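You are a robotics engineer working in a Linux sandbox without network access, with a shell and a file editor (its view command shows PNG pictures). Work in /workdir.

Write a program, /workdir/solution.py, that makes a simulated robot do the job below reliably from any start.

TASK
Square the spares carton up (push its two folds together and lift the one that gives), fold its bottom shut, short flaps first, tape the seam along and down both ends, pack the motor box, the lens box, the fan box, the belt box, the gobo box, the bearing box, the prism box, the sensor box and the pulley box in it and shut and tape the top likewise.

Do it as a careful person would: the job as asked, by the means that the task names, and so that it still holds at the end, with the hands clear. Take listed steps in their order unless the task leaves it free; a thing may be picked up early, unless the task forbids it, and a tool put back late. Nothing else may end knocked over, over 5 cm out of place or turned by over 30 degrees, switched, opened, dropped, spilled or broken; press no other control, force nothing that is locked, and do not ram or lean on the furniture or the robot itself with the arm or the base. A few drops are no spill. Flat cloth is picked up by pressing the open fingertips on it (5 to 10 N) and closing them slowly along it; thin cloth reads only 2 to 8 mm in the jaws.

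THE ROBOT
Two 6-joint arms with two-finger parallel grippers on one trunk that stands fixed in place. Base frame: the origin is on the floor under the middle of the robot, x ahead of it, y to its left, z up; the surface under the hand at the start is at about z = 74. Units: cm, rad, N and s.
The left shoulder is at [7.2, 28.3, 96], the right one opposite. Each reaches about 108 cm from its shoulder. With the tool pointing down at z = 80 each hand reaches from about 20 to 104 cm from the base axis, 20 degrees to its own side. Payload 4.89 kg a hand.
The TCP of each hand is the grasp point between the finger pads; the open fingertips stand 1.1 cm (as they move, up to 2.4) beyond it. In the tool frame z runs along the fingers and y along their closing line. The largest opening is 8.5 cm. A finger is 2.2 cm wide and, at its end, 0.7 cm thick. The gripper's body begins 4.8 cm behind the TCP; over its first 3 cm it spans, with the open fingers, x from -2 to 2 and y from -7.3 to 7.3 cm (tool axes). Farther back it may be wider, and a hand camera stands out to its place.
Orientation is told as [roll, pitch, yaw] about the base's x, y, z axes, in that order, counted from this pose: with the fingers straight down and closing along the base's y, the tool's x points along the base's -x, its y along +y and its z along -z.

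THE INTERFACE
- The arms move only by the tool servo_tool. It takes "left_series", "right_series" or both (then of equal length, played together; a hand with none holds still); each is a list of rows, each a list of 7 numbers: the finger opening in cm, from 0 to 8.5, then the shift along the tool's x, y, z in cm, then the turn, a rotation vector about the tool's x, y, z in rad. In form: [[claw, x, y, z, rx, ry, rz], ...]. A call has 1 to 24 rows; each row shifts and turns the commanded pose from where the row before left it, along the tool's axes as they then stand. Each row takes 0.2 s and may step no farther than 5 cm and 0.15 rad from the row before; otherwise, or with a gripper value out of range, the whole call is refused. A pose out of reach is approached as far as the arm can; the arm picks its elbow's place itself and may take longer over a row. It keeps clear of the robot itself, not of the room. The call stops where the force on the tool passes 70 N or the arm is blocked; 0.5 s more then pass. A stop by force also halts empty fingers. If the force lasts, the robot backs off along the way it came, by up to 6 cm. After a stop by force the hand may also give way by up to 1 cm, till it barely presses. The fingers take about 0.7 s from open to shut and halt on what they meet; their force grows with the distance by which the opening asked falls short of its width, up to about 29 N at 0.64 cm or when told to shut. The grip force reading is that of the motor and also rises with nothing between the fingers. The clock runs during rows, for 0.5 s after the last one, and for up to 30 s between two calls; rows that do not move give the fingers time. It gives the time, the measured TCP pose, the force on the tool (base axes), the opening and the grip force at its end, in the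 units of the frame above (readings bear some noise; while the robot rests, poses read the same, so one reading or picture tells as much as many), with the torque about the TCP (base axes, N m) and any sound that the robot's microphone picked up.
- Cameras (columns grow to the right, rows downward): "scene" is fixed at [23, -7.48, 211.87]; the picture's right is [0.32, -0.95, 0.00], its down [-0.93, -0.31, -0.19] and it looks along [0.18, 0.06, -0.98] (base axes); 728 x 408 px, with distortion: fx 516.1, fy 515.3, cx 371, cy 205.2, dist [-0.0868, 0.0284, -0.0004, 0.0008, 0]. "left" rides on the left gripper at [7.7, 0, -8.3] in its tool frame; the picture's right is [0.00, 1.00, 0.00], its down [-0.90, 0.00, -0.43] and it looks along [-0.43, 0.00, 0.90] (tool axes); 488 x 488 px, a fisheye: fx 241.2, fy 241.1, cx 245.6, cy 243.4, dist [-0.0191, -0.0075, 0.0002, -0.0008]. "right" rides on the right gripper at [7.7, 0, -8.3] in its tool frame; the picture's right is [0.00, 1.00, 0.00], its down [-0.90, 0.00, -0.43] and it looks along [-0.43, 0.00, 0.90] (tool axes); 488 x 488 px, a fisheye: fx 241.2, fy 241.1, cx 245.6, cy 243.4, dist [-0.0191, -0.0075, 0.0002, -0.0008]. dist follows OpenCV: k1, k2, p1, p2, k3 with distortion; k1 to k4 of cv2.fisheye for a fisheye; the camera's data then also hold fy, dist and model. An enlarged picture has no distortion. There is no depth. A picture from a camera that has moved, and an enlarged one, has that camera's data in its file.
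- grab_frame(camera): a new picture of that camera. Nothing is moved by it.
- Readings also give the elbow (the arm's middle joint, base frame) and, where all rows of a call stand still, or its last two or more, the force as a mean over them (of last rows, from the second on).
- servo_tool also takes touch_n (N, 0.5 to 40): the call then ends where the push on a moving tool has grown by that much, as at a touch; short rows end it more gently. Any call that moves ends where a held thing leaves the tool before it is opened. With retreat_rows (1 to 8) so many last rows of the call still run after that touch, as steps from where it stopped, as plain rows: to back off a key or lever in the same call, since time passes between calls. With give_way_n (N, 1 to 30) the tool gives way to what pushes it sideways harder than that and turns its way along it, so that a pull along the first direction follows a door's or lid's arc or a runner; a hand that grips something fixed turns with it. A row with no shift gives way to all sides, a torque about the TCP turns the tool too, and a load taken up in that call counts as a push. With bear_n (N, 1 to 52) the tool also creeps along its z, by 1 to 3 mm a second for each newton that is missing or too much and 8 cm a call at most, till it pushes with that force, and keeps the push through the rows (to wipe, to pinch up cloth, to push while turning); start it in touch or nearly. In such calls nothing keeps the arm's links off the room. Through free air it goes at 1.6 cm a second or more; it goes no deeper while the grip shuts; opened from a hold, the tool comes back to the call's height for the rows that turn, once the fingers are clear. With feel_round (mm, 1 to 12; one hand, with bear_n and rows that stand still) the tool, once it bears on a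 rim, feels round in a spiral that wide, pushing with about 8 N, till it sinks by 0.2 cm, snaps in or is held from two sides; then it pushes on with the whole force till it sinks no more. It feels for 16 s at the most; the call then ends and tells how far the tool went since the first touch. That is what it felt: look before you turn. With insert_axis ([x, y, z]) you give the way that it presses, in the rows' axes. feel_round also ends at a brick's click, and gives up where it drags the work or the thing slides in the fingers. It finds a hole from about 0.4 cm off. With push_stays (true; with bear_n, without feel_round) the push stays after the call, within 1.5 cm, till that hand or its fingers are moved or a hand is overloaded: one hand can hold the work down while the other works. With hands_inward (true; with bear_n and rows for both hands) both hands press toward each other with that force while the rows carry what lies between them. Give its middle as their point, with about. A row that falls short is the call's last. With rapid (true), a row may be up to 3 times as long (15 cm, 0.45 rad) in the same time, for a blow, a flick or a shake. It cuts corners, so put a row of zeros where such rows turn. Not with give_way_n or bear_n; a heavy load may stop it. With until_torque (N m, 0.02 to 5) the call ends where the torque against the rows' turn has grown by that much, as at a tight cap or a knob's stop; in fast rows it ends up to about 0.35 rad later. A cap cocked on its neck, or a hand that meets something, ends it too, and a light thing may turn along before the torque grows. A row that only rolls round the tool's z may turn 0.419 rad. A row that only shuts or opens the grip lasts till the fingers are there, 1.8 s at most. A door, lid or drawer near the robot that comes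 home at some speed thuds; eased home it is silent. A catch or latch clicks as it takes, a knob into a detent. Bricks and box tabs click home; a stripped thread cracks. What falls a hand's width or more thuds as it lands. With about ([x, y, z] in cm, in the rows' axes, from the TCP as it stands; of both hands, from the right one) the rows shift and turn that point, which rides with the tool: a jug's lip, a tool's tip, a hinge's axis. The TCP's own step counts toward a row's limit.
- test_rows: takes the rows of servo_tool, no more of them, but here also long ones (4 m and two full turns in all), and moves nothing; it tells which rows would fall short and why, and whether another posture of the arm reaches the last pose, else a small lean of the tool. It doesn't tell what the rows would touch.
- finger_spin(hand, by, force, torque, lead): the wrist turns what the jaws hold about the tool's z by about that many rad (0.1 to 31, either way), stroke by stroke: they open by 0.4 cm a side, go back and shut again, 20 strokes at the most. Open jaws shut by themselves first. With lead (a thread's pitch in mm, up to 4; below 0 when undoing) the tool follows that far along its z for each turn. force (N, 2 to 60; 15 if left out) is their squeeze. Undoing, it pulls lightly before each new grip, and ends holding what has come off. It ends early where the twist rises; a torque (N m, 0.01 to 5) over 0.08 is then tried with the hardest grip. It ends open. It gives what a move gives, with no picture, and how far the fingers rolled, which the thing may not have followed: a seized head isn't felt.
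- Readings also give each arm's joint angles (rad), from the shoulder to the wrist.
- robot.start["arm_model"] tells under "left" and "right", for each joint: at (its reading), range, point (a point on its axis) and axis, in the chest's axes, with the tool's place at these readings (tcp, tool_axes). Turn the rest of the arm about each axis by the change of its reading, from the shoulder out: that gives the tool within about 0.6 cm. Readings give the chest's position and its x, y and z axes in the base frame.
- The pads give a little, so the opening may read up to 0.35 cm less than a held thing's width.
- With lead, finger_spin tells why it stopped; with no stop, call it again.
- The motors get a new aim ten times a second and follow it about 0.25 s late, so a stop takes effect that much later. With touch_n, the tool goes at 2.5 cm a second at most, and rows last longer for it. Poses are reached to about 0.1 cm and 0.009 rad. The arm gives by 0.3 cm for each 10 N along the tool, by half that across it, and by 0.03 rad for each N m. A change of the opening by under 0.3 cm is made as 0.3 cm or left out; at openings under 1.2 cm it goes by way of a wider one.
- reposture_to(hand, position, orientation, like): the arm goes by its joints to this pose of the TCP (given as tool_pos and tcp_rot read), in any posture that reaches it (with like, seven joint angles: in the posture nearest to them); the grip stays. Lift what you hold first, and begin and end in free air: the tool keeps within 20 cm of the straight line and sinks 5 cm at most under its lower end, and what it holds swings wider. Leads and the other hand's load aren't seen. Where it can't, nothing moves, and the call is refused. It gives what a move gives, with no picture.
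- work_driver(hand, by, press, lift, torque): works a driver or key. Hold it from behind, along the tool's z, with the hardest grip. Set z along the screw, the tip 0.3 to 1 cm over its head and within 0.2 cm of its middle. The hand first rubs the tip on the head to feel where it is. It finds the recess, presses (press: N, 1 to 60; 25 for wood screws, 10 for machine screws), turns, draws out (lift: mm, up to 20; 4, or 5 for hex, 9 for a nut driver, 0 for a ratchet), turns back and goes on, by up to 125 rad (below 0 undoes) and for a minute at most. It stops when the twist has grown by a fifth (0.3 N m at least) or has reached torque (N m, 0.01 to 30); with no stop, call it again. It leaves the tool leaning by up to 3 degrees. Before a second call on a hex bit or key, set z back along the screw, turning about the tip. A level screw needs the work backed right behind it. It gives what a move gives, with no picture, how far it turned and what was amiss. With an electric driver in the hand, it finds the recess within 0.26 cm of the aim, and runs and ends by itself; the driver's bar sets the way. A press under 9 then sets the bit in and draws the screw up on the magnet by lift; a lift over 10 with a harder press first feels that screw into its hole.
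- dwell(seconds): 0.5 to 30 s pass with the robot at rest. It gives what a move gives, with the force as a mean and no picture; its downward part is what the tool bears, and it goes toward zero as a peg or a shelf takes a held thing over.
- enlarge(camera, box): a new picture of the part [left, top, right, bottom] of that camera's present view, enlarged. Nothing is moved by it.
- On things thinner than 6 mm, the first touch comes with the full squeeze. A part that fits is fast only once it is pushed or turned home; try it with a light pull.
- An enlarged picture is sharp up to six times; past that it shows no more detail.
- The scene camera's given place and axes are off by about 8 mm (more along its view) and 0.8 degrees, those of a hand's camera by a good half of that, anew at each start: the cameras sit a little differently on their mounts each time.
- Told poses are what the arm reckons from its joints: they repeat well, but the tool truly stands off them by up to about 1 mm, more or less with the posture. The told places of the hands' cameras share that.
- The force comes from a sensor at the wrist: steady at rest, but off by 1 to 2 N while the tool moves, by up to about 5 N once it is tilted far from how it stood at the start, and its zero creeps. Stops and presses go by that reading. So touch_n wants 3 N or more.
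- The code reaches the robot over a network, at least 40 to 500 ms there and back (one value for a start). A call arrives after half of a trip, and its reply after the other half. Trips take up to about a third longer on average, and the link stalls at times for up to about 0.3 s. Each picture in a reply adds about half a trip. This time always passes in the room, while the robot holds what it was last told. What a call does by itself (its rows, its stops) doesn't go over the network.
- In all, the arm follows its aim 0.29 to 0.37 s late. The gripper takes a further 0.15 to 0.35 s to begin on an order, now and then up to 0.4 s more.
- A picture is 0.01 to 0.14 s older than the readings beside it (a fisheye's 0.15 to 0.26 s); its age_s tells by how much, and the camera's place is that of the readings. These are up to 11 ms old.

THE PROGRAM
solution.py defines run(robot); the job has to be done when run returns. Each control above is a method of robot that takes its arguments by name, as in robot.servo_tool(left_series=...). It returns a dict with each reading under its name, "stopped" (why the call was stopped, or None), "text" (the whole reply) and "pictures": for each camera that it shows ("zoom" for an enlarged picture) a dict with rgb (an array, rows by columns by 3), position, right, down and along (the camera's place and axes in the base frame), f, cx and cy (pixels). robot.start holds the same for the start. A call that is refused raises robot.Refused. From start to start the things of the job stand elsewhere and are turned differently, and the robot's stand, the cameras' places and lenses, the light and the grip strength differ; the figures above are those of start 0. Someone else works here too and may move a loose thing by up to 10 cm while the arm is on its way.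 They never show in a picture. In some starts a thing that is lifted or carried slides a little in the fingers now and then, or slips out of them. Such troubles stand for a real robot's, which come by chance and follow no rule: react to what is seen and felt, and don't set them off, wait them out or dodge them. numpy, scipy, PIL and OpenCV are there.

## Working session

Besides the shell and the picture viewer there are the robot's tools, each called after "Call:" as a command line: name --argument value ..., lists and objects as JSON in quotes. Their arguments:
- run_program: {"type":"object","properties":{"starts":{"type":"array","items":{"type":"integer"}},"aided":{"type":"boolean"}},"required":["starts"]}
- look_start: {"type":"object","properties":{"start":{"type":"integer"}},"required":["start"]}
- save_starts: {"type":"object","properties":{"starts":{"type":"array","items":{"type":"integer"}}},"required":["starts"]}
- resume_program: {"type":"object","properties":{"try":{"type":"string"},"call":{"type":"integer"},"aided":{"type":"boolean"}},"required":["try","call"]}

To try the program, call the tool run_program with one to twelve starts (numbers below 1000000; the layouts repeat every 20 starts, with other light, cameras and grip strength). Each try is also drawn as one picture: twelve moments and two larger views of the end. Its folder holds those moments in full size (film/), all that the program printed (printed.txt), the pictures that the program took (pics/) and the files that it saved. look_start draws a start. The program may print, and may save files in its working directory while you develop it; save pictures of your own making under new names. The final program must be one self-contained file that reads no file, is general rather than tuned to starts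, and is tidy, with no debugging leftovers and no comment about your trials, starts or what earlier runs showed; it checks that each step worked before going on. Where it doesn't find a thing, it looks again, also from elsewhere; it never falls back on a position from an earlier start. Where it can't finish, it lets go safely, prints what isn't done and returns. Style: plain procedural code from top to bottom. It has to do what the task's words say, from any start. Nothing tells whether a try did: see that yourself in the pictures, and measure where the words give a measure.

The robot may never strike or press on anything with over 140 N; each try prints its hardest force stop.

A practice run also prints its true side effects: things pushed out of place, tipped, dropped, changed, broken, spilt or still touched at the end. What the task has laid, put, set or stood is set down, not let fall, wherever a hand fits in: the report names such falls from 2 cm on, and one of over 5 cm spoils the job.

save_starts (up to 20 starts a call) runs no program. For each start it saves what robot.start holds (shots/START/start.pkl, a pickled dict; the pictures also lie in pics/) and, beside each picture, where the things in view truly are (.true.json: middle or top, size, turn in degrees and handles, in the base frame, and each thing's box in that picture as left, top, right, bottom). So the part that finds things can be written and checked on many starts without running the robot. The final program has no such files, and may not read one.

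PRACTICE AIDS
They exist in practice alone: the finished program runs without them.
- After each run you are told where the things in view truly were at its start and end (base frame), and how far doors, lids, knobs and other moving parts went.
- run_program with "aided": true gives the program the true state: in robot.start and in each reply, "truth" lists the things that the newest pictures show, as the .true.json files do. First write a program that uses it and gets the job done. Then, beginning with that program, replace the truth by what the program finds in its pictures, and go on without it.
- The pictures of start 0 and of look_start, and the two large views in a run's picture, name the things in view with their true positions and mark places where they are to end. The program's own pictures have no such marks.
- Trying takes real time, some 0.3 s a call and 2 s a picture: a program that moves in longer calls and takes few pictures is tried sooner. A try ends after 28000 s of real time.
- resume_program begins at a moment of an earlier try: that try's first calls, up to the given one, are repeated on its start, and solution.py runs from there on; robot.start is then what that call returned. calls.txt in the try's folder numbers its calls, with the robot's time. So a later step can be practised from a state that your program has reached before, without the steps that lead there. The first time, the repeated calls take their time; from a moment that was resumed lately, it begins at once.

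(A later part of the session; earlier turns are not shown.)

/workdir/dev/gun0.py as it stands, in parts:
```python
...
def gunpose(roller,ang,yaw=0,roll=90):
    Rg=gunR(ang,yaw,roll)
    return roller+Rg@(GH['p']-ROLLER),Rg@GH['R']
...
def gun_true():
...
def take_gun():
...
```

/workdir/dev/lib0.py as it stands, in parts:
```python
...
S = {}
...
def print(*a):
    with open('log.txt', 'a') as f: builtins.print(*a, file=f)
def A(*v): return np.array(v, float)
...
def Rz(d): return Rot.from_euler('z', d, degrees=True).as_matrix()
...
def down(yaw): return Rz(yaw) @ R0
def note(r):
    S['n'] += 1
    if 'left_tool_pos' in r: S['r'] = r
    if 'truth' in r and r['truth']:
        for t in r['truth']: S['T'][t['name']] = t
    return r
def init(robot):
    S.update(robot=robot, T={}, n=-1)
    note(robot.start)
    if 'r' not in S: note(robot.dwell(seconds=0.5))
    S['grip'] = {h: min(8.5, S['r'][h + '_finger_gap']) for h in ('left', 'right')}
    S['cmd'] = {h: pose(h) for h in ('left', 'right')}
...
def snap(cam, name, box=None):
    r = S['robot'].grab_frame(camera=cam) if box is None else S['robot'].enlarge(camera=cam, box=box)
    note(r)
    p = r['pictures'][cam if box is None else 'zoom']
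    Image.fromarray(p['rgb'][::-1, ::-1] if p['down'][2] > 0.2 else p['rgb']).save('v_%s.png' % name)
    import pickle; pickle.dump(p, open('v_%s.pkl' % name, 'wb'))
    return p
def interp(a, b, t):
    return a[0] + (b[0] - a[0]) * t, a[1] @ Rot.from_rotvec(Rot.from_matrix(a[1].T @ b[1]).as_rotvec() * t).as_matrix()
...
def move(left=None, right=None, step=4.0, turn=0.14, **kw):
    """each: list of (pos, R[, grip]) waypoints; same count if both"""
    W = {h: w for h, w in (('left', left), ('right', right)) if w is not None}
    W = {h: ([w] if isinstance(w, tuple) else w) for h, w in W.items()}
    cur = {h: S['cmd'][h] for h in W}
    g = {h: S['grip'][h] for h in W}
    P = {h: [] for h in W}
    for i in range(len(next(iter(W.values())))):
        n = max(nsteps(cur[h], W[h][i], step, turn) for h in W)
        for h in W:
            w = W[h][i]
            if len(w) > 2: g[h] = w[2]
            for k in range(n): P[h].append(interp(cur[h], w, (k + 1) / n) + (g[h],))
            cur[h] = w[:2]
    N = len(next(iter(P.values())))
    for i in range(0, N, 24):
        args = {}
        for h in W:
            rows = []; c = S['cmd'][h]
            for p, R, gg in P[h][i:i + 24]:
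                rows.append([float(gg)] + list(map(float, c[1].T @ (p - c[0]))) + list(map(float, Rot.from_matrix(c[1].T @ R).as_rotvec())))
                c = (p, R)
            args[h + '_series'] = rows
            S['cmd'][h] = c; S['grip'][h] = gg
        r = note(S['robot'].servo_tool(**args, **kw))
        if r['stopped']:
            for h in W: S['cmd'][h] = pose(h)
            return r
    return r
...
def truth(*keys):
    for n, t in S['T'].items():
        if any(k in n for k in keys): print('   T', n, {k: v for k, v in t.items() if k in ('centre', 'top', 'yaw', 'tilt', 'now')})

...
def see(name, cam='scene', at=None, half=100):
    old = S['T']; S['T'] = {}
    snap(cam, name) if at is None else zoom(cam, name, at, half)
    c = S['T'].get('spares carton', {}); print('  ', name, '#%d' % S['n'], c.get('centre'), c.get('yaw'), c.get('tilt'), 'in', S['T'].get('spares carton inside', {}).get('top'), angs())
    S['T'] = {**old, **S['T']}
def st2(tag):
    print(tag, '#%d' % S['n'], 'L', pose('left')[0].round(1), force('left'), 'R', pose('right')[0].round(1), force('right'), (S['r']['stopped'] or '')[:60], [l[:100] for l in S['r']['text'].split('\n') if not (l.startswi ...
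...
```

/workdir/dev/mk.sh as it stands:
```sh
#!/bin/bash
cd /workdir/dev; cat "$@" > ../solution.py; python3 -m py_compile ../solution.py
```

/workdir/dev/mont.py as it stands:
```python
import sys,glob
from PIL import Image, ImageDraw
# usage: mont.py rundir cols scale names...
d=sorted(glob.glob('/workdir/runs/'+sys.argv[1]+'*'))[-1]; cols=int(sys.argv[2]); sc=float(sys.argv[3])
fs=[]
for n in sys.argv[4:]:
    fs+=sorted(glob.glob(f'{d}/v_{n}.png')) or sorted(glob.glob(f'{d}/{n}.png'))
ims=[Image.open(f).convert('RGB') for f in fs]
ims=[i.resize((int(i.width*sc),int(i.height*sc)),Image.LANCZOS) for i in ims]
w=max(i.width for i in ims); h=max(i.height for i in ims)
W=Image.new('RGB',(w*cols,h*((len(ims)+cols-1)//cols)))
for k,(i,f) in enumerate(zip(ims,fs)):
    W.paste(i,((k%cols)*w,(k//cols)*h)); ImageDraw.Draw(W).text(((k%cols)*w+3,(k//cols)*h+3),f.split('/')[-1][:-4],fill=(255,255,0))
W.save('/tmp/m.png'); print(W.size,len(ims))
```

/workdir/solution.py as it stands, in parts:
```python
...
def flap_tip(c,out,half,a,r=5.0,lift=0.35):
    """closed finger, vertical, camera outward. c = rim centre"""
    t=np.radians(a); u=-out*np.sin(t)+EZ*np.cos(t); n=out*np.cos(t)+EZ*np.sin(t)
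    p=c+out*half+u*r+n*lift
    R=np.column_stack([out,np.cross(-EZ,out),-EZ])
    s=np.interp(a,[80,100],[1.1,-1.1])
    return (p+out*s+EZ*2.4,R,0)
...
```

Call:
resume_program --try "015_start0" --call 38 --aided true

```text
start 0: the program ran to its end; ended at 86 s after 20 calls; force stops 0; side effects: none; picture: runs/016_start0/film.png
truly, at the start (base frame, cm): spares carton middle [46.0, -9.5, 74.2], turned -90.0 degrees; motor box middle [63.1, 11.8, 75.8], turned 100.0 degrees; spares carton inside top [41.8, -9.5, 81.8], turned -90.0 degrees; lens box middle [52.2, 30.8, 75.6], turned 163.0 degrees; fan box middle [35.6, 8.6, 75.2], turned 57.0 degrees; belt box middle [70.4, 11.7, 75.1], turned 138.0 degrees; gobo box middle [49.8, 12.4, 75.0], turned -85.0 degrees; bearing box middle [64.1, -5.2, 75.4], turned -148.0 degrees; prism box middle [38.6, 20.4, 75.5], turned 104.0 degrees; sensor box middle [62.1, 26.1, 75.0], turned 176.0 degrees; pulley box middle [48.8, 21.8, 75.3], turned -110.0 degrees; spares carton back top flap middle [54.6, -24.5, 75.1], turned to 0.0 degrees (shut 90.0, open 0.0); carton leaflet middle [88.9, -15.0, 87.3], turned -90.0 degrees; spares carton front top flap middle [54.6, -9.5, 74.2], turned to 0.0 degrees (shut 90.0, open 0.0); spares carton left top flap middle [54.2, -6.0, 74.8], turned to 0.0 degrees (shut 90.0, open 0.0); spares carton back wall middle [46.0, -24.5, 75.1], turned to 178.0 degrees (shut 90.0, open 0.0)
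truly, at the end (base frame, cm): spares carton middle [40.0, -3.3, 86.4], turned -89.0 degrees; motor box middle [63.1, 11.8, 75.8], turned 100.0 degrees; spares carton inside top [47.6, -3.2, 90.6], turned -89.0 degrees; lens box middle [52.2, 30.8, 75.6], turned 163.0 degrees; fan box middle [35.5, 10.9, 75.2], turned 71.0 degrees; belt box middle [70.4, 11.7, 75.1], turned 138.0 degrees; gobo box middle [49.8, 12.4, 75.0], turned -85.0 degrees; bearing box middle [64.1, -5.2, 75.4], turned -148.0 degrees; prism box middle [38.6, 20.4, 75.5], turned 104.0 degrees; sensor box middle [62.1, 26.1, 75.0], turned 176.0 degrees; pulley box middle [48.8, 21.8, 75.3], turned -110.0 degrees; spares carton left bottom flap middle [47.5, 4.1, 91.6], turned to 78.9 degrees (shut 90.0, open 0.0); spares carton right bottom flap middle [47.8, -10.8, 91.6], turned to 78.9 degrees (shut 90.0, open 0.0); spares carton left wall middle [47.5, 7.8, 86.4], turned to 89.0 degrees (shut 90.0, open 0.0); spares carton right wall middle [47.8, -14.5, 86.4], turned to 89.0 degrees (shut 90.0, open 0.0); spares carton front bottom flap middle [40.0, -3.3, 95.0], turned to 0.0 degrees (shut 90.0, open 0.0)
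truly, parts that move: spares carton back top flap turns from 90 (shut) to 0 (open) degrees: 0 at the start, 0 to 0 on the way, 0 at the end; spares carton front top flap turns from 90 (shut) to 0 (open) degrees: 0 at the start, 0 to 0 on the way, 0 at the end; spares carton left top flap turns from 90 (shut) to 0 (open) degrees: 0 at the start, 0 to 0 on the way, -0 at the end; spares carton back wall turns from 90 (shut) to 0 (open) degrees: 178 at the start, 47.6 to 178 on the way, 91 at the end; spares carton left wall turns from 90 (shut) to 0 (open) degrees: 2 at the start, 2 to 132.4 on the way, 89 at the end; spares carton back bottom flap turns from 90 (shut) to 0 (open) degrees: 0 at the start, 0 to 0 on the way, 0 at the end; spares carton left bottom flap turns from 90 (shut) to 0 (open) degrees: 0 at the start, 0 to 147.5 on the way, 78.9 at the end; spares carton front bottom flap turns from 90 (shut) to 0 (open) degrees: 0 at the start, 0 to 0 on the way, 0 at the end
```

```bash
cd /workdir; cat runs/016*/log.txt; cd dev; python3 mont.py 016 3 0.6 s45 s90 r90 s120 r120 s155 r155
```

```text
ready #1 L [47.4 11.  98.6] [1.1 0.5 0.8] R [ 47.9 -17.8  98.6] [ 0.7 -0.6  0.6]  
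   s0 #2 [39.9, -3.4, 86.4] -89.0 90 in [47.6, -3.3, 90.6] fbf=0.0 lbf=1.3 lw=89.3 rbf=-0.0 rw=89.3
a45 #3 L [47.5  5.5 97.3] [-0.6  4.7  2.4] R [ 47.8 -12.4  97.4] [ 1.8 -5.1  1.5]  
   s45 #4 [39.9, -3.4, 86.4] -89.0 90 in [47.6, -3.3, 90.6] bbf=0.0 fbf=0.0 lbf=41.4 lw=89.2 rbf=40.3
a90 #5 L [47.6  2.6 94. ] [0.9 2.  3.3] R [47.7 -9.4 94. ] [ 0.2 -2.3  2.6]  
   s90 #6 [40.0, -3.4, 86.4] -89.0 90 in [47.6, -3.3, 90.6] bbf=0.0 fbf=0.0 lbf=84.5 lw=89.2 rbf=84.1
a15 #7 L [47.5  7.8 98.4] [ 0.6 -0.1  0.3] R [ 47.8 -14.5  98.5] [ 0.3  0.2 -0.2]  
   r90 #8 [40.0, -3.4, 86.4] -89.0 90 in [47.6, -3.3, 90.6] bbf=0.0 fbf=0.0 lbf=42.3 lw=89.2 rbf=42.0
a120 #9 L [47.6  2.  91.5] [-0.6  0.5  4.7] R [47.7 -8.8 91.5] [1.2 0.1 4.1]  
   s120 #10 [40.0, -3.4, 86.4] -89.0 90 in [47.7, -3.2, 90.6] bbf=0.0 fbf=0.0 lbf=112.5 lw=89.1 rbf=112.2
a30 #11 L [47.5  6.6 98. ] [0.3 0.4 0.5] R [ 47.7 -13.3  98.1] [ 0.7  0.2 -0.4]  
   r120 #12 [40.0, -3.4, 86.4] -89.0 90 in [47.6, -3.2, 90.6] bbf=0.0 fbf=0.0 lbf=57.7 lw=89.1 rbf=57.5
a135 #13 L [47.6  2.7 90.3] [ 0.6 -2.6  2.2] R [47.7 -9.4 90.3] [1.2 2.6 2.7]  
   s135 #14 [40.0, -3.4, 86.4] -89.0 90 in [47.6, -3.2, 90.6] bw=90.9 fbf=0.0 lbf=128.1 lw=89.1 rbf=127.7
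a145 #15 L [47.6  3.3 89.6] [ 2.1 -2.8  1.6] R [ 47.7 -10.1  89.7] [0.8 3.6 1.4]  
   s145 #16 [40.0, -3.4, 86.4] -89.0 90 in [47.6, -3.2, 90.6] bw=90.9 fbf=0.0 lbf=138.2 lw=89.1 rbf=138.1
a155 #17 L [47.5  4.  89.2] [ 0.  -3.7  0.9] R [ 47.7 -10.7  89.2] [0.2 3.4 1.2]  
   s155 #18 [40.0, -3.4, 86.4] -89.0 90 in [47.6, -3.2, 90.6] bw=91.0 fbf=0.0 lbf=147.5 ltf=-0.0 lw=89.0
a45 #19 L [47.6  5.5 97.3] [-0.2  0.1 -0.1] R [ 47.7 -12.2  97.3] [ 0.7 -0.1  0.2]  
   r155 #20 [40.0, -3.3, 86.4] -89.0 90 in [47.6, -3.2, 90.6] bbf=0.0 fbf=0.0 lbf=78.9 lw=89.0 rbf=78.9
(1308, 732) 7
```

```bash
cd /workdir/dev
cat > e6.py <<'EOF'
EZ=A(0,0,1)
def long_tip(c,out,side,a,r=5.5,tilt=35):
    t=np.radians(a); u=-out*np.sin(t)+EZ*np.cos(t); n=out*np.cos(t)+EZ*np.sin(t)
    p=c+out*7.5+u*r+n*0.35
    k=np.radians(tilt); z=-side*np.sin(k)-EZ*np.cos(k); x=side*np.cos(k)-EZ*np.sin(k)
    R=np.column_stack([x,np.cross(z,x),z])
    s=np.interp(a,[80,100],[0.7,-0.7])
    return (p+out*s-z*2.4-x*1.1+side*1.0,R,0)
def run(robot):
    init(robot)
    c=A(47.6,-3.3,91.15); ex=Rz(-89)@A(1,0,0); ey=np.cross(EZ,ex)
    def both(angles,r=5.5,**kw): 
        move(left=[long_tip(c,ey,-ex,a,r) for a in angles],right=[long_tip(c,-ey,ex,a,r) for a in angles],step=1.5,**kw); st2('a%d'%angles[-1])
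    move(left=(S['cmd']['left'][0]+EZ*8,S['cmd']['left'][1]),right=(S['cmd']['right'][0]+EZ*8,S['cmd']['right'][1]))
    L=long_tip(c,ey,-ex,-25); Rr=long_tip(c,-ey,ex,-25)
    move(left=[(L[0]+EZ*8,L[1],0),L],right=[(Rr[0]+EZ*8,Rr[1],0),Rr]); st2('ready'); see('s0')
    both([0,15]); see('s15')
    both([30]); see('s30')
    both([45]); see('s45')
    both([60,75]); see('s75')
    both([90]); see('s90')
    both([100]); see('s100')
    both([110]); see('s110')
    both([90,75,60,45,30]); see('r')
EOF
./mk.sh lib0.py e6.py
```

```text
(no output)
```

Call:
resume_program --try "016_start0" --call 20 --aided true

```text
start 0: the program ran to its end; ended at 54 s after 19 calls; force stops 0; side effects: none; picture: runs/017_start0/film.png
truly, at the start (base frame, cm): spares carton middle [46.0, -9.5, 74.2], turned -90.0 degrees; motor box middle [63.1, 11.8, 75.8], turned 100.0 degrees; spares carton inside top [41.8, -9.5, 81.8], turned -90.0 degrees; lens box middle [52.2, 30.8, 75.6], turned 163.0 degrees; fan box middle [35.6, 8.6, 75.2], turned 57.0 degrees; belt box middle [70.4, 11.7, 75.1], turned 138.0 degrees; gobo box middle [49.8, 12.4, 75.0], turned -85.0 degrees; bearing box middle [64.1, -5.2, 75.4], turned -148.0 degrees; prism box middle [38.6, 20.4, 75.5], turned 104.0 degrees; sensor box middle [62.1, 26.1, 75.0], turned 176.0 degrees; pulley box middle [48.8, 21.8, 75.3], turned -110.0 degrees; spares carton back top flap middle [54.6, -24.5, 75.1], turned to 0.0 degrees (shut 90.0, open 0.0); carton leaflet middle [88.9, -15.0, 87.3], turned -90.0 degrees; spares carton front top flap middle [54.6, -9.5, 74.2], turned to 0.0 degrees (shut 90.0, open 0.0); spares carton left top flap middle [54.2, -6.0, 74.8], turned to 0.0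 degrees (shut 90.0, open 0.0); spares carton back wall middle [46.0, -24.5, 75.1], turned to 178.0 degrees (shut 90.0, open 0.0)
truly, at the end (base frame, cm): spares carton middle [46.0, -8.4, 74.2], turned -90.0 degrees; motor box middle [63.1, 11.8, 75.8], turned 100.0 degrees; lens box middle [52.2, 30.8, 75.6], turned 163.0 degrees; fan box middle [35.6, 8.6, 75.2], turned 57.0 degrees; belt box middle [70.4, 11.7, 75.1], turned 138.0 degrees; gobo box middle [49.8, 12.4, 75.0], turned -85.0 degrees; bearing box middle [64.1, -5.2, 75.4], turned -148.0 degrees; prism box middle [38.6, 20.4, 75.5], turned 104.0 degrees; sensor box middle [62.1, 26.1, 75.0], turned 176.0 degrees; pulley box middle [48.8, 21.8, 75.3], turned -110.0 degrees; spares carton back wall middle [46.0, -11.9, 89.1], turned to 103.8 degrees (shut 90.0, open 0.0); spares carton back bottom flap middle [37.3, -11.9, 89.1], turned to 0.0 degrees (shut 90.0, open 0.0); spares carton back top flap middle [54.6, -11.9, 89.1], turned to 0.0 degrees (shut 90.0, open 0.0); spares carton left top flap middle [54.2, 1.0, 81.7], turned to 0.0 degrees (shut 90.0, open 0.0); spares carton left wall middle [46.0, 1.0, 81.7], turned to 76.2 degrees (shut 90.0, open 0.0); spares carton left bottom flap middle [37.7, 1.1, 81.7], turned to 0.0 degrees (shut 90.0, open 0.0)
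truly, parts that move: spares carton back top flap turns from 90 (shut) to 0 (open) degrees: 0 at the start, 0 to 0 on the way, 0 at the end; spares carton front top flap turns from 90 (shut) to 0 (open) degrees: 0 at the start, 0 to 0 on the way, 0 at the end; spares carton left top flap turns from 90 (shut) to 0 (open) degrees: 0 at the start, 0 to 0 on the way, 0 at the end; spares carton back wall turns from 90 (shut) to 0 (open) degrees: 178 at the start, 47.6 to 178 on the way, 103.8 at the end; spares carton left wall turns from 90 (shut) to 0 (open) degrees: 2 at the start, 2 to 132.4 on the way, 76.2 at the end; spares carton back bottom flap turns from 90 (shut) to 0 (open) degrees: 0 at the start, 0 to 0 on the way, 0 at the end; spares carton left bottom flap turns from 90 (shut) to 0 (open) degrees: 0 at the start, 0 to 0 on the way, 0 at the end
```

```bash
cd /workdir; cat runs/017*/log.txt; head -3 runs/016*/calls.txt; tail -2 runs/016*/calls.txt; cd dev; python3 mont.py 017 3 0.6 s0 s15 s45 s75 s110 r
```

```text
ready #2 L [58.4 -1.6 98.7] [1.4 1.6 2.2] R [36.8 -4.9 98.6] [ 0.7 -0.4 -0.8]  
   s0 #3 [46.0, -8.4, 74.2] -90.0 0 in [41.8, -8.4, 81.8] bbf=0.0 btf=0.0 bw=103.8 lbf=0.0 ltf=0.0
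a15 #4 L [54.7 -1.7 99.1] [1.3 0.9 2.4] R [40.6 -4.9 99.2] [-0.3 -0.2 -1.2]  
   s15 #5 [46.0, -8.4, 74.2] -90.0 0 in [41.8, -8.4, 81.8] bbf=0.0 btf=0.0 bw=103.8 lbf=0.0 ltf=0.0
a30 #6 L [53.3 -1.7 98.7] [1.3 1.1 2.7] R [41.9 -4.9 98.7] [-0.2  0.1 -1.2]  
   s30 #7 [46.0, -8.4, 74.2] -90.0 0 in [41.8, -8.4, 81.8] bbf=0.0 btf=0.0 bw=103.8 ltf=0.0 lw=76.2
a45 #8 L [52.1 -1.7 97.8] [1.3 1.4 1.7] R [43.2 -4.8 97.9] [-0.4 -0.1 -1.3]  
   s45 #9 [46.0, -8.4, 74.2] -90.0 0 in [41.8, -8.4, 81.8] bbf=0.0 btf=0.0 bw=103.8 ltf=0.0 lw=76.2
a75 #10 L [50.5 -1.8 95.5] [2.  1.5 2.6] R [44.6 -4.7 95.5] [ 0.3  0.4 -0.8]  
   s75 #11 [46.0, -8.4, 74.2] -90.0 0 in [41.8, -8.4, 81.8] bbf=0.0 btf=0.0 bw=103.8 ltf=0.0 lw=76.2
a90 #12 L [49.6 -1.8 94.1] [1.7 1.6 2.3] R [45.7 -4.8 94.1] [-0.9 -0.1 -0.8]  
   s90 #13 [46.0, -8.4, 74.2] -90.0 0 in [41.8, -8.4, 81.8] bbf=0.0 btf=0.0 bw=103.8 ltf=0.0 lw=76.2
a100 #14 L [48.9 -1.8 93.1] [1.5 1.6 2.4] R [46.3 -4.7 93.2] [ 0.   0.3 -0.5]  
   s100 #15 [46.0, -8.4, 74.2] -90.0 0 in [41.8, -8.4, 81.8] bbf=0.0 btf=0.0 bw=103.8 ltf=0.0 lw=76.2
a110 #16 L [49.1 -1.8 92.2] [0.6 1.6 2.6] R [46.1 -4.8 92.2] [ 0.3  0.  -0.8]  
   s110 #17 [46.0, -8.4, 74.2] -90.0 0 in [41.8, -8.4, 81.8] bbf=0.0 btf=0.0 bw=103.8 ltf=0.0 lw=76.2
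a30 #18 L [53.3 -1.7 98.7] [0.2 1.1 3. ] R [41.9 -4.9 98.7] [ 0.3 -0.2 -1.6]  
   r #19 [46.0, -8.4, 74.2] -90.0 0 in [41.8, -8.4, 81.8] bbf=0.0 btf=0.0 bw=103.8 ltf=0.0 lw=76.2
1 3.9 s servo_tool
2 7.0 s servo_tool
3 8.3 s servo_tool
57 86.3 s servo_tool
58 86.4 s grab_frame
(1308, 488) 6
```

Call:
resume_program --try "016_start0" --call 58 --aided true

```text
start 0: the program ran to its end; ended at 104 s after 19 calls; force stops 4, the hardest at 110 N; side effects: none; picture: runs/018_start0/film.png
truly, at the start (base frame, cm): spares carton middle [46.0, -9.5, 74.2], turned -90.0 degrees; motor box middle [63.1, 11.8, 75.8], turned 100.0 degrees; spares carton inside top [41.8, -9.5, 81.8], turned -90.0 degrees; lens box middle [52.2, 30.8, 75.6], turned 163.0 degrees; fan box middle [35.6, 8.6, 75.2], turned 57.0 degrees; belt box middle [70.4, 11.7, 75.1], turned 138.0 degrees; gobo box middle [49.8, 12.4, 75.0], turned -85.0 degrees; bearing box middle [64.1, -5.2, 75.4], turned -148.0 degrees; prism box middle [38.6, 20.4, 75.5], turned 104.0 degrees; sensor box middle [62.1, 26.1, 75.0], turned 176.0 degrees; pulley box middle [48.8, 21.8, 75.3], turned -110.0 degrees; spares carton back top flap middle [54.6, -24.5, 75.1], turned to 0.0 degrees (shut 90.0, open 0.0); carton leaflet middle [88.9, -15.0, 87.3], turned -90.0 degrees; spares carton front top flap middle [54.6, -9.5, 74.2], turned to 0.0 degrees (shut 90.0, open 0.0); spares carton left top flap middle [54.2, -6.0, 74.8], turned to 0.0 degrees (shut 90.0, open 0.0); spares carton back wall middle [46.0, -24.5, 75.1], turned to 178.0 degrees (shut 90.0, open 0.0)
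truly, at the end (base frame, cm): spares carton middle [40.3, -3.5, 86.4], turned -86.0 degrees; motor box middle [63.1, 11.8, 75.8], turned 100.0 degrees; spares carton inside top [47.9, -3.0, 90.6], turned -86.0 degrees; fan box middle [35.5, 10.9, 75.2], turned 71.0 degrees; belt box middle [70.4, 11.7, 75.1], turned 138.0 degrees; gobo box middle [49.8, 12.4, 75.0], turned -85.0 degrees; bearing box middle [64.1, -5.2, 75.4], turned -148.0 degrees; prism box middle [38.6, 20.4, 75.5], turned 104.0 degrees; pulley box middle [48.8, 21.8, 75.3], turned -110.0 degrees; spares carton back bottom flap middle [52.8, -2.6, 93.8], turned to 47.6 degrees (shut 90.0, open 0.0); spares carton front bottom flap middle [43.1, -3.3, 93.8], turned to 47.5 degrees (shut 90.0, open 0.0); spares carton left bottom flap middle [47.4, 4.4, 91.0], turned to 86.7 degrees (shut 90.0, open 0.0); spares carton right bottom flap middle [48.4, -10.3, 91.0], turned to 86.7 degrees (shut 90.0, open 0.0); spares carton back wall middle [55.6, -2.4, 86.4], turned to 90.1 degrees (shut 90.0, open 0.0); spares carton right wall middle [48.7, -14.1, 86.4], turned to 89.9 degrees (shut 90.0, open 0.0); spares carton left wall middle [47.2, 8.2, 86.4], turned to 89.9 degrees (shut 90.0, open 0.0)
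truly, parts that move: spares carton back top flap turns from 90 (shut) to 0 (open) degrees: 0 at the start, 0 to 2 on the way, 2 at the end; spares carton front top flap turns from 90 (shut) to 0 (open) degrees: 0 at the start, 0 to 0 on the way, 0 at the end; spares carton left top flap turns from 90 (shut) to 0 (open) degrees: 0 at the start, 0 to 0 on the way, 0 at the end; spares carton back wall turns from 90 (shut) to 0 (open) degrees: 178 at the start, 90 to 178 on the way, 90.1 at the end; spares carton right bottom flap turns from 90 (shut) to 0 (open) degrees: -0 at the start, -0 to 148 on the way, 86.7 at the end; spares carton left bottom flap turns from 90 (shut) to 0 (open) degrees: 1.3 at the start, 1.3 to 147.5 on the way, 86.7 at the end; spares carton right wall turns from 90 (shut) to 0 (open) degrees: 89.3 at the start, 89 to 90 on the way, 89.9 at the end; spares carton left wall turns from 90 (shut) to 0 (open) degrees: 89.3 at the start, 89 to 90 on the way, 89.9 at the end
```

```bash
cd /workdir; cat runs/018*/log.txt; tail -1 runs/018*/calls.txt; cd dev; python3 mont.py 018 3 0.6 s0 s15 s45 s75 s110 r
```

```text
ready #2 L [58.4 -1.6 98.6] [1.1 1.6 3. ] R [36.7 -5.  98.6] [ 0.6  0.4 -1.1]  
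   s0 #3 [40.0, -3.3, 86.4] -89.0 90 in [47.6, -3.2, 90.6] bbf=0.0 bw=91.0 fbf=0.0 lbf=78.9 lw=89.0 rbf=78.9 rw=89.0
a15 #4 L [55.  -1.6 99.1] [11.   4.1  2. ] R [40.2 -4.9 99.1] [-10.8  -1.9  -2.1]  
   s15 #5 [40.0, -3.3, 86.5] -90.0 89 in [47.6, -3.3, 90.8] bbf=15.5 bw=90.1 fbf=15.5 lbf=79.5 lw=89.9 rbf=79.5
a30 #6 L [54.7 -1.1 98.9] [47.2 11.9  0.4] R [40.6 -4.9 99. ] [-46.6  -6.   13.8]  
   s30 #7 [39.9, -3.4, 86.4] -87.0 90 in [47.6, -3.0, 90.6] bbf=17.2 bw=90.1 fbf=17.5 lbf=79.9 lw=89.9 rbf=80.0 rw=89.9
a45 #8 L [54.7 -0.9 98.9] [6.6 2.9 2.7] R [40.7 -4.8 99. ] [-5.9 -3.4  1.1] stopped in row 1 (right hand): the force on the tool passed  ['stops so far: 1, the hardest at 86 N']
   s45 #9 [40.0, -3.4, 86.4] -87.0 90 in [47.7, -2.9, 90.6] bbf=17.4 bw=90.1 fbf=17.5 lbf=80.6 lw=89.9 rbf=80.7 rw=89.9
a75 #10 L [54.3 -1.  98.8] [12.3  1.4  7.5] R [40.8 -4.9 98.9] [-9.3 -2.8  3.3] stopped in row 4 (right hand): the force on the tool passed  ['stops so far: 2, the hardest at 98 N']
   s75 #11 [40.1, -3.4, 86.4] -87.0 90 in [47.8, -2.9, 90.6] bbf=19.1 bw=90.1 fbf=19.3 lbf=81.3 lw=89.9 rbf=81.3 rw=89.9
a90 #12 L [54.7 -0.8 98.8] [7.6 0.  4.4] R [41.5 -4.8 98.8] [-7.8 -2.3  3.4] stopped in row 4 (right hand): the force on the tool passed  ['stops so far: 3, the hardest at 98 N']
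   s90 #13 [40.4, -3.4, 86.4] -86.0 90 in [48.1, -2.9, 90.6] bbf=20.7 bw=90.1 fbf=20.9 lbf=82.0 lw=89.9 rbf=82.0 rw=89.9
a100 #14 L [54.6 -0.8 98.7] [ 6.2 -0.4  5.4] R [42.  -4.8 98.7] [-7.  -2.   3.8] stopped in row 4 (right hand): the force on the tool passed  ['stops so far: 4, the hardest at 110 N']
   s100 #15 [40.6, -3.4, 86.4] -86.0 90 in [48.3, -2.9, 90.6] bbf=23.6 bw=90.1 fbf=24.0 lbf=82.9 lw=89.9 rbf=83.0 rw=89.9
a110 #16 L [49.5 -1.7 93.6] [12.5  2.2 30.5] R [46.1 -4.7 93.6] [-11.6   1.7  37.5]  ['stops so far: 4, the hardest at 110 N']
   s110 #17 [41.0, -3.4, 86.3] -86.0 90 in [48.6, -2.9, 90.6] bbf=92.7 fbf=92.7 lbf=124.9 lw=90.0 rbf=124.9 rw=90.0
a30 #18 L [53.3 -1.7 98.6] [1.3 1.3 2.2] R [42.  -4.9 98.6] [ 1.   0.5 -1.5]  ['stops so far: 4, the hardest at 110 N']
   r #19 [40.3, -3.5, 86.4] -86.0 90 in [47.9, -3.0, 90.6] bbf=47.6 btf=2.0 fbf=47.5 lbf=86.7 lw=89.9 rbf=86.7 rw=89.9
77 103.5 s grab_frame
(1308, 488) 6
```

View /tmp/m.png

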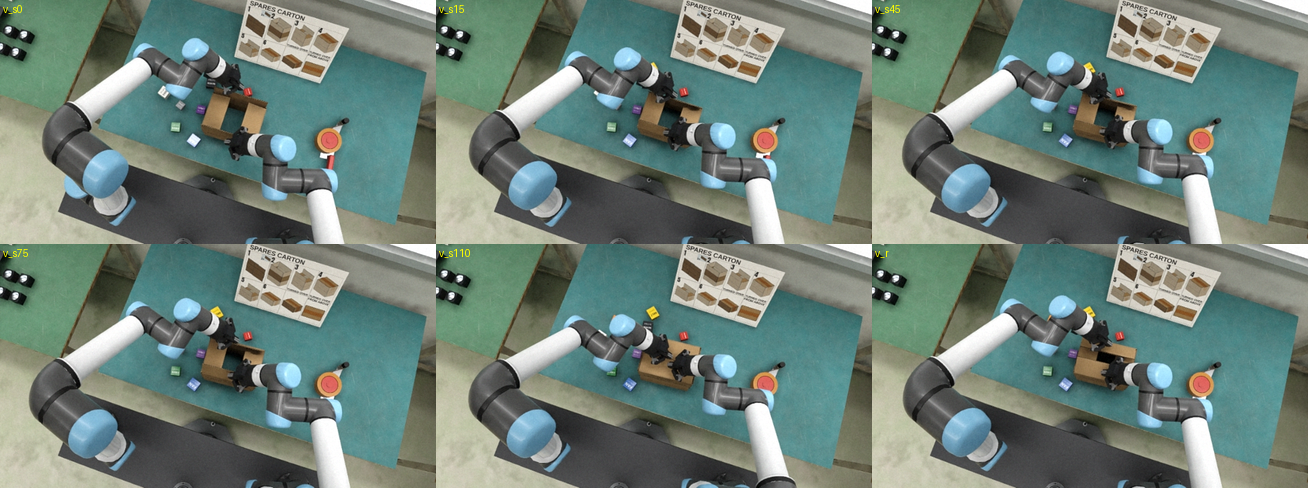

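```bash
cd /workdir/dev
sed -n '1,8p' e5.py > fl0.py
cat > e5.py <<'EOF'
def run(robot):
    init(robot)
    c=A(47.6,-3.3,91.15); ex=Rz(-89)@A(1,0,0)
    def both(angles,r=5,**kw): 
        move(left=[flap_tip(c,-ex,11,a,r) for a in angles],right=[flap_tip(c,ex,11,a,r) for a in angles],step=1.5,**kw); st2('a%d'%angles[-1])
    up=[60,75,90,105,120,135,145]
    both(up+[155]); see('s155'); note(robot.dwell(seconds=10)); st2('held'); both(up[::-1]); see('r'); note(robot.dwell(seconds=20)); see('r')
    both(up+[155,160]); see('s160'); both([165]); see('s165'); both([170]); see('s170'); both([175]); see('s175')
    both([165,155]+up[::-1]); see('r175'); note(robot.dwell(seconds=20)); see('r')
EOF
./mk.sh lib0.py fl0.py e5.py
```

```text
(no output)
```

Call:
resume_program --try "016_start0" --call 58 --aided true

```text
start 0: the program ran to its end; ended at 155 s after 19 calls; force stops 0; side effects: none; picture: runs/019_start0/film.png
truly, at the start (base frame, cm): spares carton middle [46.0, -9.5, 74.2], turned -90.0 degrees; motor box middle [63.1, 11.8, 75.8], turned 100.0 degrees; spares carton inside top [41.8, -9.5, 81.8], turned -90.0 degrees; lens box middle [52.2, 30.8, 75.6], turned 163.0 degrees; fan box middle [35.6, 8.6, 75.2], turned 57.0 degrees; belt box middle [70.4, 11.7, 75.1], turned 138.0 degrees; gobo box middle [49.8, 12.4, 75.0], turned -85.0 degrees; bearing box middle [64.1, -5.2, 75.4], turned -148.0 degrees; prism box middle [38.6, 20.4, 75.5], turned 104.0 degrees; sensor box middle [62.1, 26.1, 75.0], turned 176.0 degrees; pulley box middle [48.8, 21.8, 75.3], turned -110.0 degrees; spares carton back top flap middle [54.6, -24.5, 75.1], turned to 0.0 degrees (shut 90.0, open 0.0); carton leaflet middle [88.9, -15.0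, 87.3], turned -90.0 degrees; spares carton front top flap middle [54.6, -9.5, 74.2], turned to 0.0 degrees (shut 90.0, open 0.0); spares carton left top flap middle [54.2, -6.0, 74.8], turned to 0.0 degrees (shut 90.0, open 0.0); spares carton back wall middle [46.0, -24.5, 75.1], turned to 178.0 degrees (shut 90.0, open 0.0)
truly, at the end (base frame, cm): spares carton middle [40.0, -3.2, 86.4], turned -89.0 degrees; motor box middle [63.1, 11.8, 75.8], turned 100.0 degrees; spares carton inside top [47.6, -3.1, 90.6], turned -89.0 degrees; lens box middle [52.2, 30.8, 75.6], turned 163.0 degrees; fan box middle [35.5, 10.9, 75.2], turned 71.0 degrees; belt box middle [70.4, 11.7, 75.1], turned 138.0 degrees; gobo box middle [49.8, 12.4, 75.0], turned -85.0 degrees; bearing box middle [64.1, -5.2, 75.4], turned -148.0 degrees; prism box middle [38.6, 20.4, 75.5], turned 104.0 degrees; sensor box middle [62.1, 26.1, 75.0], turned 176.0 degrees; pulley box middle [48.8, 21.8, 75.3], turned -110.0 degrees; spares carton left bottom flap middle [47.4, 4.3, 89.2], turned to 114.6 degrees (shut 90.0, open 0.0); spares carton right bottom flap middle [47.9, -11.2, 89.2], turned to 115.1 degrees (shut 90.0, open 0.0); spares carton left wall middle [47.5, 7.7, 86.4], turned to 87.2 degrees (shut 90.0, open 0.0); spares carton right wall middle [47.8, -14.6, 86.4], turned to 87.2 degrees (shut 90.0, open 0.0); spares carton back bottom flap middle [55.3, -3.7, 95.0], turned to 0.0 degrees (shut 90.0, open 0.0)
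truly, parts that move: spares carton back top flap turns from 90 (shut) to 0 (open) degrees: 0 at the start, 0 to 0 on the way, 0 at the end; spares carton front top flap turns from 90 (shut) to 0 (open) degrees: 0 at the start, 0 to 0 on the way, 0 at the end; spares carton left top flap turns from 90 (shut) to 0 (open) degrees: 0 at the start, 0 to 0 on the way, -0 at the end; spares carton back wall turns from 90 (shut) to 0 (open) degrees: 178 at the start, 91.1 to 178 on the way, 91.2 at the end; spares carton left bottom flap turns from 90 (shut) to 0 (open) degrees: 78.9 at the start, 78.9 to 171.8 on the way, 114.6 at the end; spares carton right bottom flap turns from 90 (shut) to 0 (open) degrees: 78.9 at the start, 78.9 to 167.8 on the way, 115.1 at the end; spares carton left wall turns from 90 (shut) to 0 (open) degrees: 89 at the start, 87.2 to 89 on the way, 87.2 at the end; spares carton right wall turns from 90 (shut) to 0 (open) degrees: 89 at the start, 87.2 to 89 on the way, 87.2 at the end
```

```bash
cd /workdir; cat runs/019*/log.txt; tail -1 runs/019*/calls.txt
```

```text
a155 #1 L [47.4  4.1 89.2] [ 0.6 -2.9  0.1] R [ 47.7 -10.7  89.2] [0.1 3.6 0.4]  
   s155 #2 [40.0, -3.3, 86.4] -89.0 90 in [47.6, -3.2, 90.6] bw=91.1 lbf=148.8 lw=88.9 rbf=147.3 rw=88.9
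held #3 L [47.4  4.1 89.2] [ 0.3 -2.2  0.3] R [ 47.7 -10.7  89.2] [0.1 3.  0.5]  
a60 #4 L [47.4  4.7 96.3] [ 0.6  0.4 -0.2] R [ 47.8 -11.2  96.3] [ 0.5  0.2 -0.4]  
   r #5 [40.0, -3.3, 86.4] -89.0 90 in [47.6, -3.2, 90.6] fbf=0.0 lbf=90.3 lw=88.9 rbf=89.0 rw=88.9
   r #7 [40.0, -3.3, 86.4] -89.0 90 in [47.6, -3.2, 90.6] fbf=0.0 lbf=90.3 lw=88.9 rbf=89.0 rw=88.9
a160 #8 L [47.4  4.5 89. ] [-0.9 -2.9  1.4] R [ 47.7 -11.1  89. ] [0.5 3.  0.6]  
   s160 #9 [40.0, -3.3, 86.4] -89.0 90 in [47.6, -3.2, 90.6] bw=91.2 lbf=154.3 lw=88.8 rbf=152.4 rw=88.8
a165 #10 L [47.4  4.9 88.8] [ 0.3 -3.2  1. ] R [ 47.8 -11.5  88.8] [0.9 3.6 0.9]  
   s165 #11 [40.0, -3.3, 86.4] -89.0 90 in [47.6, -3.2, 90.6] lbf=159.5 ltf=-0.0 lw=88.7 rbf=157.8 rw=88.7
a170 #12 L [47.5  5.3 88.7] [ 0.3 -3.1  0.2] R [ 47.8 -11.9  88.6] [ 0.4  3.6 -0.2]  
   s170 #13 [40.0, -3.2, 86.4] -89.0 90 in [47.7, -3.1, 90.6] lbf=163.9 lw=88.2 rbf=164.0 rtf=-0.0 rw=88.2
a175 #14 L [47.4  5.8 88.6] [ 0.1 -3.4  0.3] R [ 47.7 -12.4  88.6] [ 0.2  3.5 -0.1]  
   s175 #15 [40.0, -3.2, 86.4] -89.0 90 in [47.7, -3.1, 90.6] lbf=171.8 ltf=-0.0 lw=87.4 rbf=167.8 rw=87.4
a60 #16 L [47.5  4.7 96.3] [-0.3 -0.2  0. ] R [ 47.7 -11.2  96.3] [ 0.4  0.2 -0.8]  
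   r175 #17 [40.0, -3.2, 86.4] -89.0 90 in [47.6, -3.1, 90.6] bbf=0.0 lbf=114.6 lw=87.2 rbf=115.1 rw=87.2
   r #19 [40.0, -3.2, 86.4] -89.0 90 in [47.6, -3.1, 90.6] bbf=0.0 lbf=114.6 lw=87.2 rbf=115.1 rw=87.2
77 154.8 s grab_frame
```

```bash
cd /workdir/dev
sed -n '2,8p' e6.py >> fl0.py
cat > e6.py <<'EOF'
def run(robot):
    init(robot)
    c=A(47.6,-3.3,91.15); ex=Rz(-89)@A(1,0,0); ey=np.cross(EZ,ex)
    def both(angles,r=5.5,**kw): 
        move(left=[long_tip(c,ey,-ex,a,r) for a in angles],right=[long_tip(c,-ey,ex,a,r) for a in angles],step=1.5,**kw); st2('a%d'%angles[-1])
    move(left=(S['cmd']['left'][0]+EZ*8,S['cmd']['left'][1]),right=(S['cmd']['right'][0]+EZ*8,S['cmd']['right'][1]))
    L=long_tip(c,ey,-ex,-25); Rr=long_tip(c,-ey,ex,-25)
    move(left=[(L[0]+EZ*8,L[1],0),L],right=[(Rr[0]+EZ*8,Rr[1],0),Rr]); st2('ready'); see('s0')
    both([0,15,30]); see('s30')
    both([45,60,75]); see('s75')
    both([85]); see('s85')
    both([90]); see('s90')
    both([95]); see('s95')
    note(robot.dwell(seconds=30)); st2('held')
    both([90,75,60,45,30]); see('r')
    move(left=(S['cmd']['left'][0]+EZ*6-ex*6,S['cmd']['left'][1]),right=(S['cmd']['right'][0]+EZ*6+ex*6,S['cmd']['right'][1]))
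    RL=down(-89)
    p=c-ex*7
    move(left=[(p+EZ*12,RL,7),(p+EZ*7,RL)],right=(A(50,-45,100),down(0))); see('o')
    for z in (4,3,2.5,2.1,1.8,1.5):
        move(left=(p+EZ*z,RL),step=1); st2('z%.1f'%z); see('h')
    note(robot.dwell(seconds=.5))
    truth('gun')
    ro=take_gun()
    move(right=gunpose(ro+EZ*6,90)); st2('lifted'); see('g0')
    print(S['r']['right_joint angles'])
    move(right=[gunpose(A(55,-45,86),90,-30),gunpose(A(52,-35,86),90,-60),gunpose(A(48,-22,87),90,-89)],turn=0.1); st2('there'); see('g1'); gun_true()
    print(S['r']['right_joint angles'])
    snap('right','r1'); snap('left','l1')
EOF
./mk.sh lib0.py fl0.py gun0.py e6.py
```

```text
(no output)
```

Call:
resume_program --try "019_start0" --call 65 --aided true

```text
start 0: the program crashed; ended at 169 s after 17 calls; force stops 0; side effects: none; picture: runs/020_start0/film.png
truly, at the start (base frame, cm): spares carton middle [46.0, -9.5, 74.2], turned -90.0 degrees; motor box middle [63.1, 11.8, 75.8], turned 100.0 degrees; spares carton inside top [41.8, -9.5, 81.8], turned -90.0 degrees; lens box middle [52.2, 30.8, 75.6], turned 163.0 degrees; fan box middle [35.6, 8.6, 75.2], turned 57.0 degrees; belt box middle [70.4, 11.7, 75.1], turned 138.0 degrees; gobo box middle [49.8, 12.4, 75.0], turned -85.0 degrees; bearing box middle [64.1, -5.2, 75.4], turned -148.0 degrees; prism box middle [38.6, 20.4, 75.5], turned 104.0 degrees; sensor box middle [62.1, 26.1, 75.0], turned 176.0 degrees; pulley box middle [48.8, 21.8, 75.3], turned -110.0 degrees; spares carton back top flap middle [54.6, -24.5, 75.1], turned to 0.0 degrees (shut 90.0, open 0.0); carton leaflet middle [88.9, -15.0, 87.3], turned -90.0 degrees; spares carton front top flap middle [54.6, -9.5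, 74.2], turned to 0.0 degrees (shut 90.0, open 0.0); spares carton left top flap middle [54.2, -6.0, 74.8], turned to 0.0 degrees (shut 90.0, open 0.0); spares carton back wall middle [46.0, -24.5, 75.1], turned to 178.0 degrees (shut 90.0, open 0.0)
truly, at the end (base frame, cm): spares carton middle [40.0, -3.6, 86.4], turned -85.0 degrees; motor box middle [63.1, 11.8, 75.8], turned 100.0 degrees; spares carton inside top [47.7, -2.9, 90.6], turned -85.0 degrees; lens box middle [52.2, 30.8, 75.6], turned 163.0 degrees; fan box middle [35.5, 10.9, 75.2], turned 71.0 degrees; belt box middle [70.4, 11.7, 75.1], turned 138.0 degrees; gobo box middle [49.8, 12.4, 75.0], turned -85.0 degrees; bearing box middle [64.1, -5.2, 75.4], turned -148.0 degrees; prism box middle [38.6, 20.4, 75.5], turned 104.0 degrees; sensor box middle [62.1, 26.1, 75.0], turned 176.0 degrees; pulley box middle [48.8, 21.8, 75.3], turned -110.0 degrees; spares carton back bottom flap middle [52.3, -3.2, 93.5], turned to 53.3 degrees (shut 90.0, open 0.0); spares carton front bottom flap middle [43.1, -3.3, 93.5], turned to 53.3 degrees (shut 90.0, open 0.0); spares carton left bottom flap middle [47.0, 4.1, 90.8], turned to 90.2 degrees (shut 90.0, open 0.0); spares carton right bottom flap middle [48.5, -10.6, 90.8], turned to 89.8 degrees (shut 90.0, open 0.0); spares carton left wall middle [46.8, 7.9, 86.4], turned to 87.4 degrees (shut 90.0, open 0.0)
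truly, parts that move: spares carton back top flap turns from 90 (shut) to 0 (open) degrees: 0 at the start, 0 to 0 on the way, 0 at the end; spares carton front top flap turns from 90 (shut) to 0 (open) degrees: 0 at the start, 0 to 0 on the way, 0 at the end; spares carton left top flap turns from 90 (shut) to 0 (open) degrees: 0 at the start, 0 to 0 on the way, 0 at the end; spares carton back wall turns from 90 (shut) to 0 (open) degrees: 178 at the start, 91.1 to 178 on the way, 92.6 at the end; spares carton left bottom flap turns from 90 (shut) to 0 (open) degrees: 78.9 at the start, 78.9 to 148.9 on the way, 90.2 at the end; spares carton right bottom flap turns from 90 (shut) to 0 (open) degrees: 78.9 at the start, 78.9 to 147.3 on the way, 89.8 at the end; spares carton left wall turns from 90 (shut) to 0 (open) degrees: 89 at the start, 87.4 to 89 on the way, 87.4 at the end; spares carton right wall turns from 90 (shut) to 0 (open) degrees: 89 at the start, 88.9 to 89 on the way, 88.9 at the end
Traceback (most recent call last):
  File "solution.py", line 225, in run
    move(left=[(p+EZ*12,RL,7),(p+EZ*7,RL)],right=(A(50,-45,100),down(0))); see('o')
    ~~~~^^^^^^^^^^^^^^^^^^^^^^^^^^^^^^^^^^^^^^^^^^^^^^^^^^^^^^^^^^^^^^^^^
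  File "solution.py", line 65, in move
    n = max(nsteps(cur[h], W[h][i], step, turn) for h in W)
  File "solution.py", line 65, in <genexpr>
    n = max(nsteps(cur[h], W[h][i], step, turn) for h in W)
                           ~~~~^^^
IndexError: list index out of range
```

```bash
cd /workdir; cat runs/020*/log.txt; tail -1 runs/020*/calls.txt; cd dev; python3 mont.py 020 2 0.9 g0 g1 r1 l1
```

```text
ready #2 L [58.5 -1.6 98.6] [0.6 1.5 2.7] R [36.8 -5.  98.7] [ 0.4  0.4 -1.3]  
   s0 #3 [40.0, -3.3, 86.4] -89.0 90 in [47.6, -3.2, 90.6] bbf=0.0 bw=91.1 fbf=0.0 lbf=90.3 rbf=89.0
a30 #4 L [53.5 -1.6 98.8] [7.2 3.1 3.5] R [41.7 -4.8 98.7] [-6.9 -2.1 -1. ]  
   s30 #5 [39.9, -3.6, 86.4] -85.0 90 in [47.6, -2.9, 90.6] bbf=27.2 bw=92.6 fbf=27.8 lbf=90.3 rbf=89.0
a75 #6 L [50.7 -1.8 95.8] [ 3.7 -1.9  7.6] R [44.7 -4.7 95.7] [-4.4  2.7  3.9]  
   s75 #7 [40.0, -3.6, 86.4] -85.0 90 in [47.6, -3.0, 90.6] bbf=69.3 bw=92.5 fbf=70.0 lbf=90.2 rbf=89.1
a85 #8 L [50.1 -1.7 94.9] [4.  0.4 6.7] R [45.2 -4.8 94.8] [-3.2  0.6  3.9]  
   s85 #9 [40.0, -3.6, 86.4] -85.0 90 in [47.6, -3.0, 90.6] bbf=80.3 bw=92.5 fbf=81.5 lbf=90.2 rbf=89.5
a90 #10 L [49.7 -1.8 94.4] [3.4 1.3 6.8] R [45.6 -4.7 94.3] [-3.  -0.3  3.3]  
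   s90 #11 [40.0, -3.6, 86.4] -85.0 90 in [47.6, -3.0, 90.6] bbf=86.3 bw=92.5 fbf=86.3 lbf=90.2 rbf=89.6
a95 #12 L [49.3 -1.8 93.9] [3.2 1.5 7.2] R [46.  -4.7 93.9] [-4.  -0.8  6.8]  
   s95 #13 [40.0, -3.6, 86.4] -85.0 90 in [47.7, -3.0, 90.6] bbf=90.3 bw=92.5 fbf=90.3 lbf=90.2 rbf=90.1
held #14 L [49.3 -1.8 93.9] [3.  1.1 7.2] R [46.  -4.7 93.9] [-2.9 -0.8  6.5]  
a30 #15 L [53.4 -1.7 98.8] [0.4 1.2 1.9] R [41.9 -4.9 98.7] [ 0.7 -0.2 -1.4]  
   r #16 [40.0, -3.6, 86.4] -85.0 90 in [47.7, -2.9, 90.6] bbf=53.3 bw=92.6 fbf=53.3 lbf=90.2 rbf=89.8
82 168.6 s servo_toolTraceback (most recent call last):
  File "/workdir/dev/mont.py", line 10, in <module>
    w=max(i.width for i in ims); h=max(i.height for i in ims)
ValueError: max() iterable argument is empty
```

View /tmp/m.png

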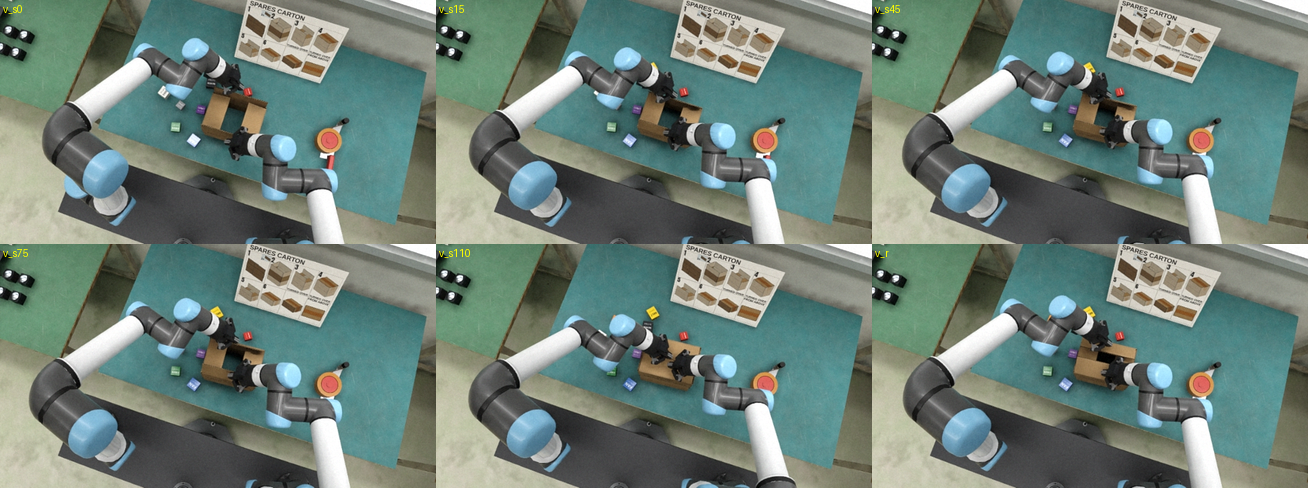

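```bash
cd /workdir/dev; python3 - <<'EOF'
s=open('lib0.py').read()
s=s.replace("    cur = {h: S['cmd'][h] for h in W}\n","    m = max(len(w) for w in W.values()); W = {h: w + [w[-1]] * (m - len(w)) for h, w in W.items()}\n    cur = {h: S['cmd'][h] for h in W}\n")
open('lib0.py','w').write(s)
EOF
cat > e6.py <<'EOF'
def run(robot):
    init(robot)
    c=A(47.7,-2.9,91.15); ex=Rz(-86)@A(1,0,0); ey=np.cross(EZ,ex)
    RL=down(-86)
    p=c-ex*7
    move(left=[(p+EZ*12,RL,7),(p+EZ*7,RL)],right=(A(50,-45,100),down(0))); see('o')
    for z in (4,3,2.5,2.1,1.8,1.5):
        move(left=(p+EZ*z,RL),step=1); st2('z%.1f'%z); see('h')
    snap('right','r0')
    truth('gun')
    ro=take_gun()
    move(right=gunpose(ro+EZ*6,90)); st2('lifted'); see('g0')
    print(S['r']['right_joint angles'])
    move(right=[gunpose(A(55,-45,86),90,-30),gunpose(A(52,-35,86),90,-60),gunpose(A(48,-22,87),90,-86)],turn=0.1); st2('there'); see('g1'); gun_true()
    print(S['r']['right_joint angles'])
    snap('right','r1'); snap('left','l1')
EOF
./mk.sh lib0.py fl0.py gun0.py e6.py
```

```text
(no output)
```

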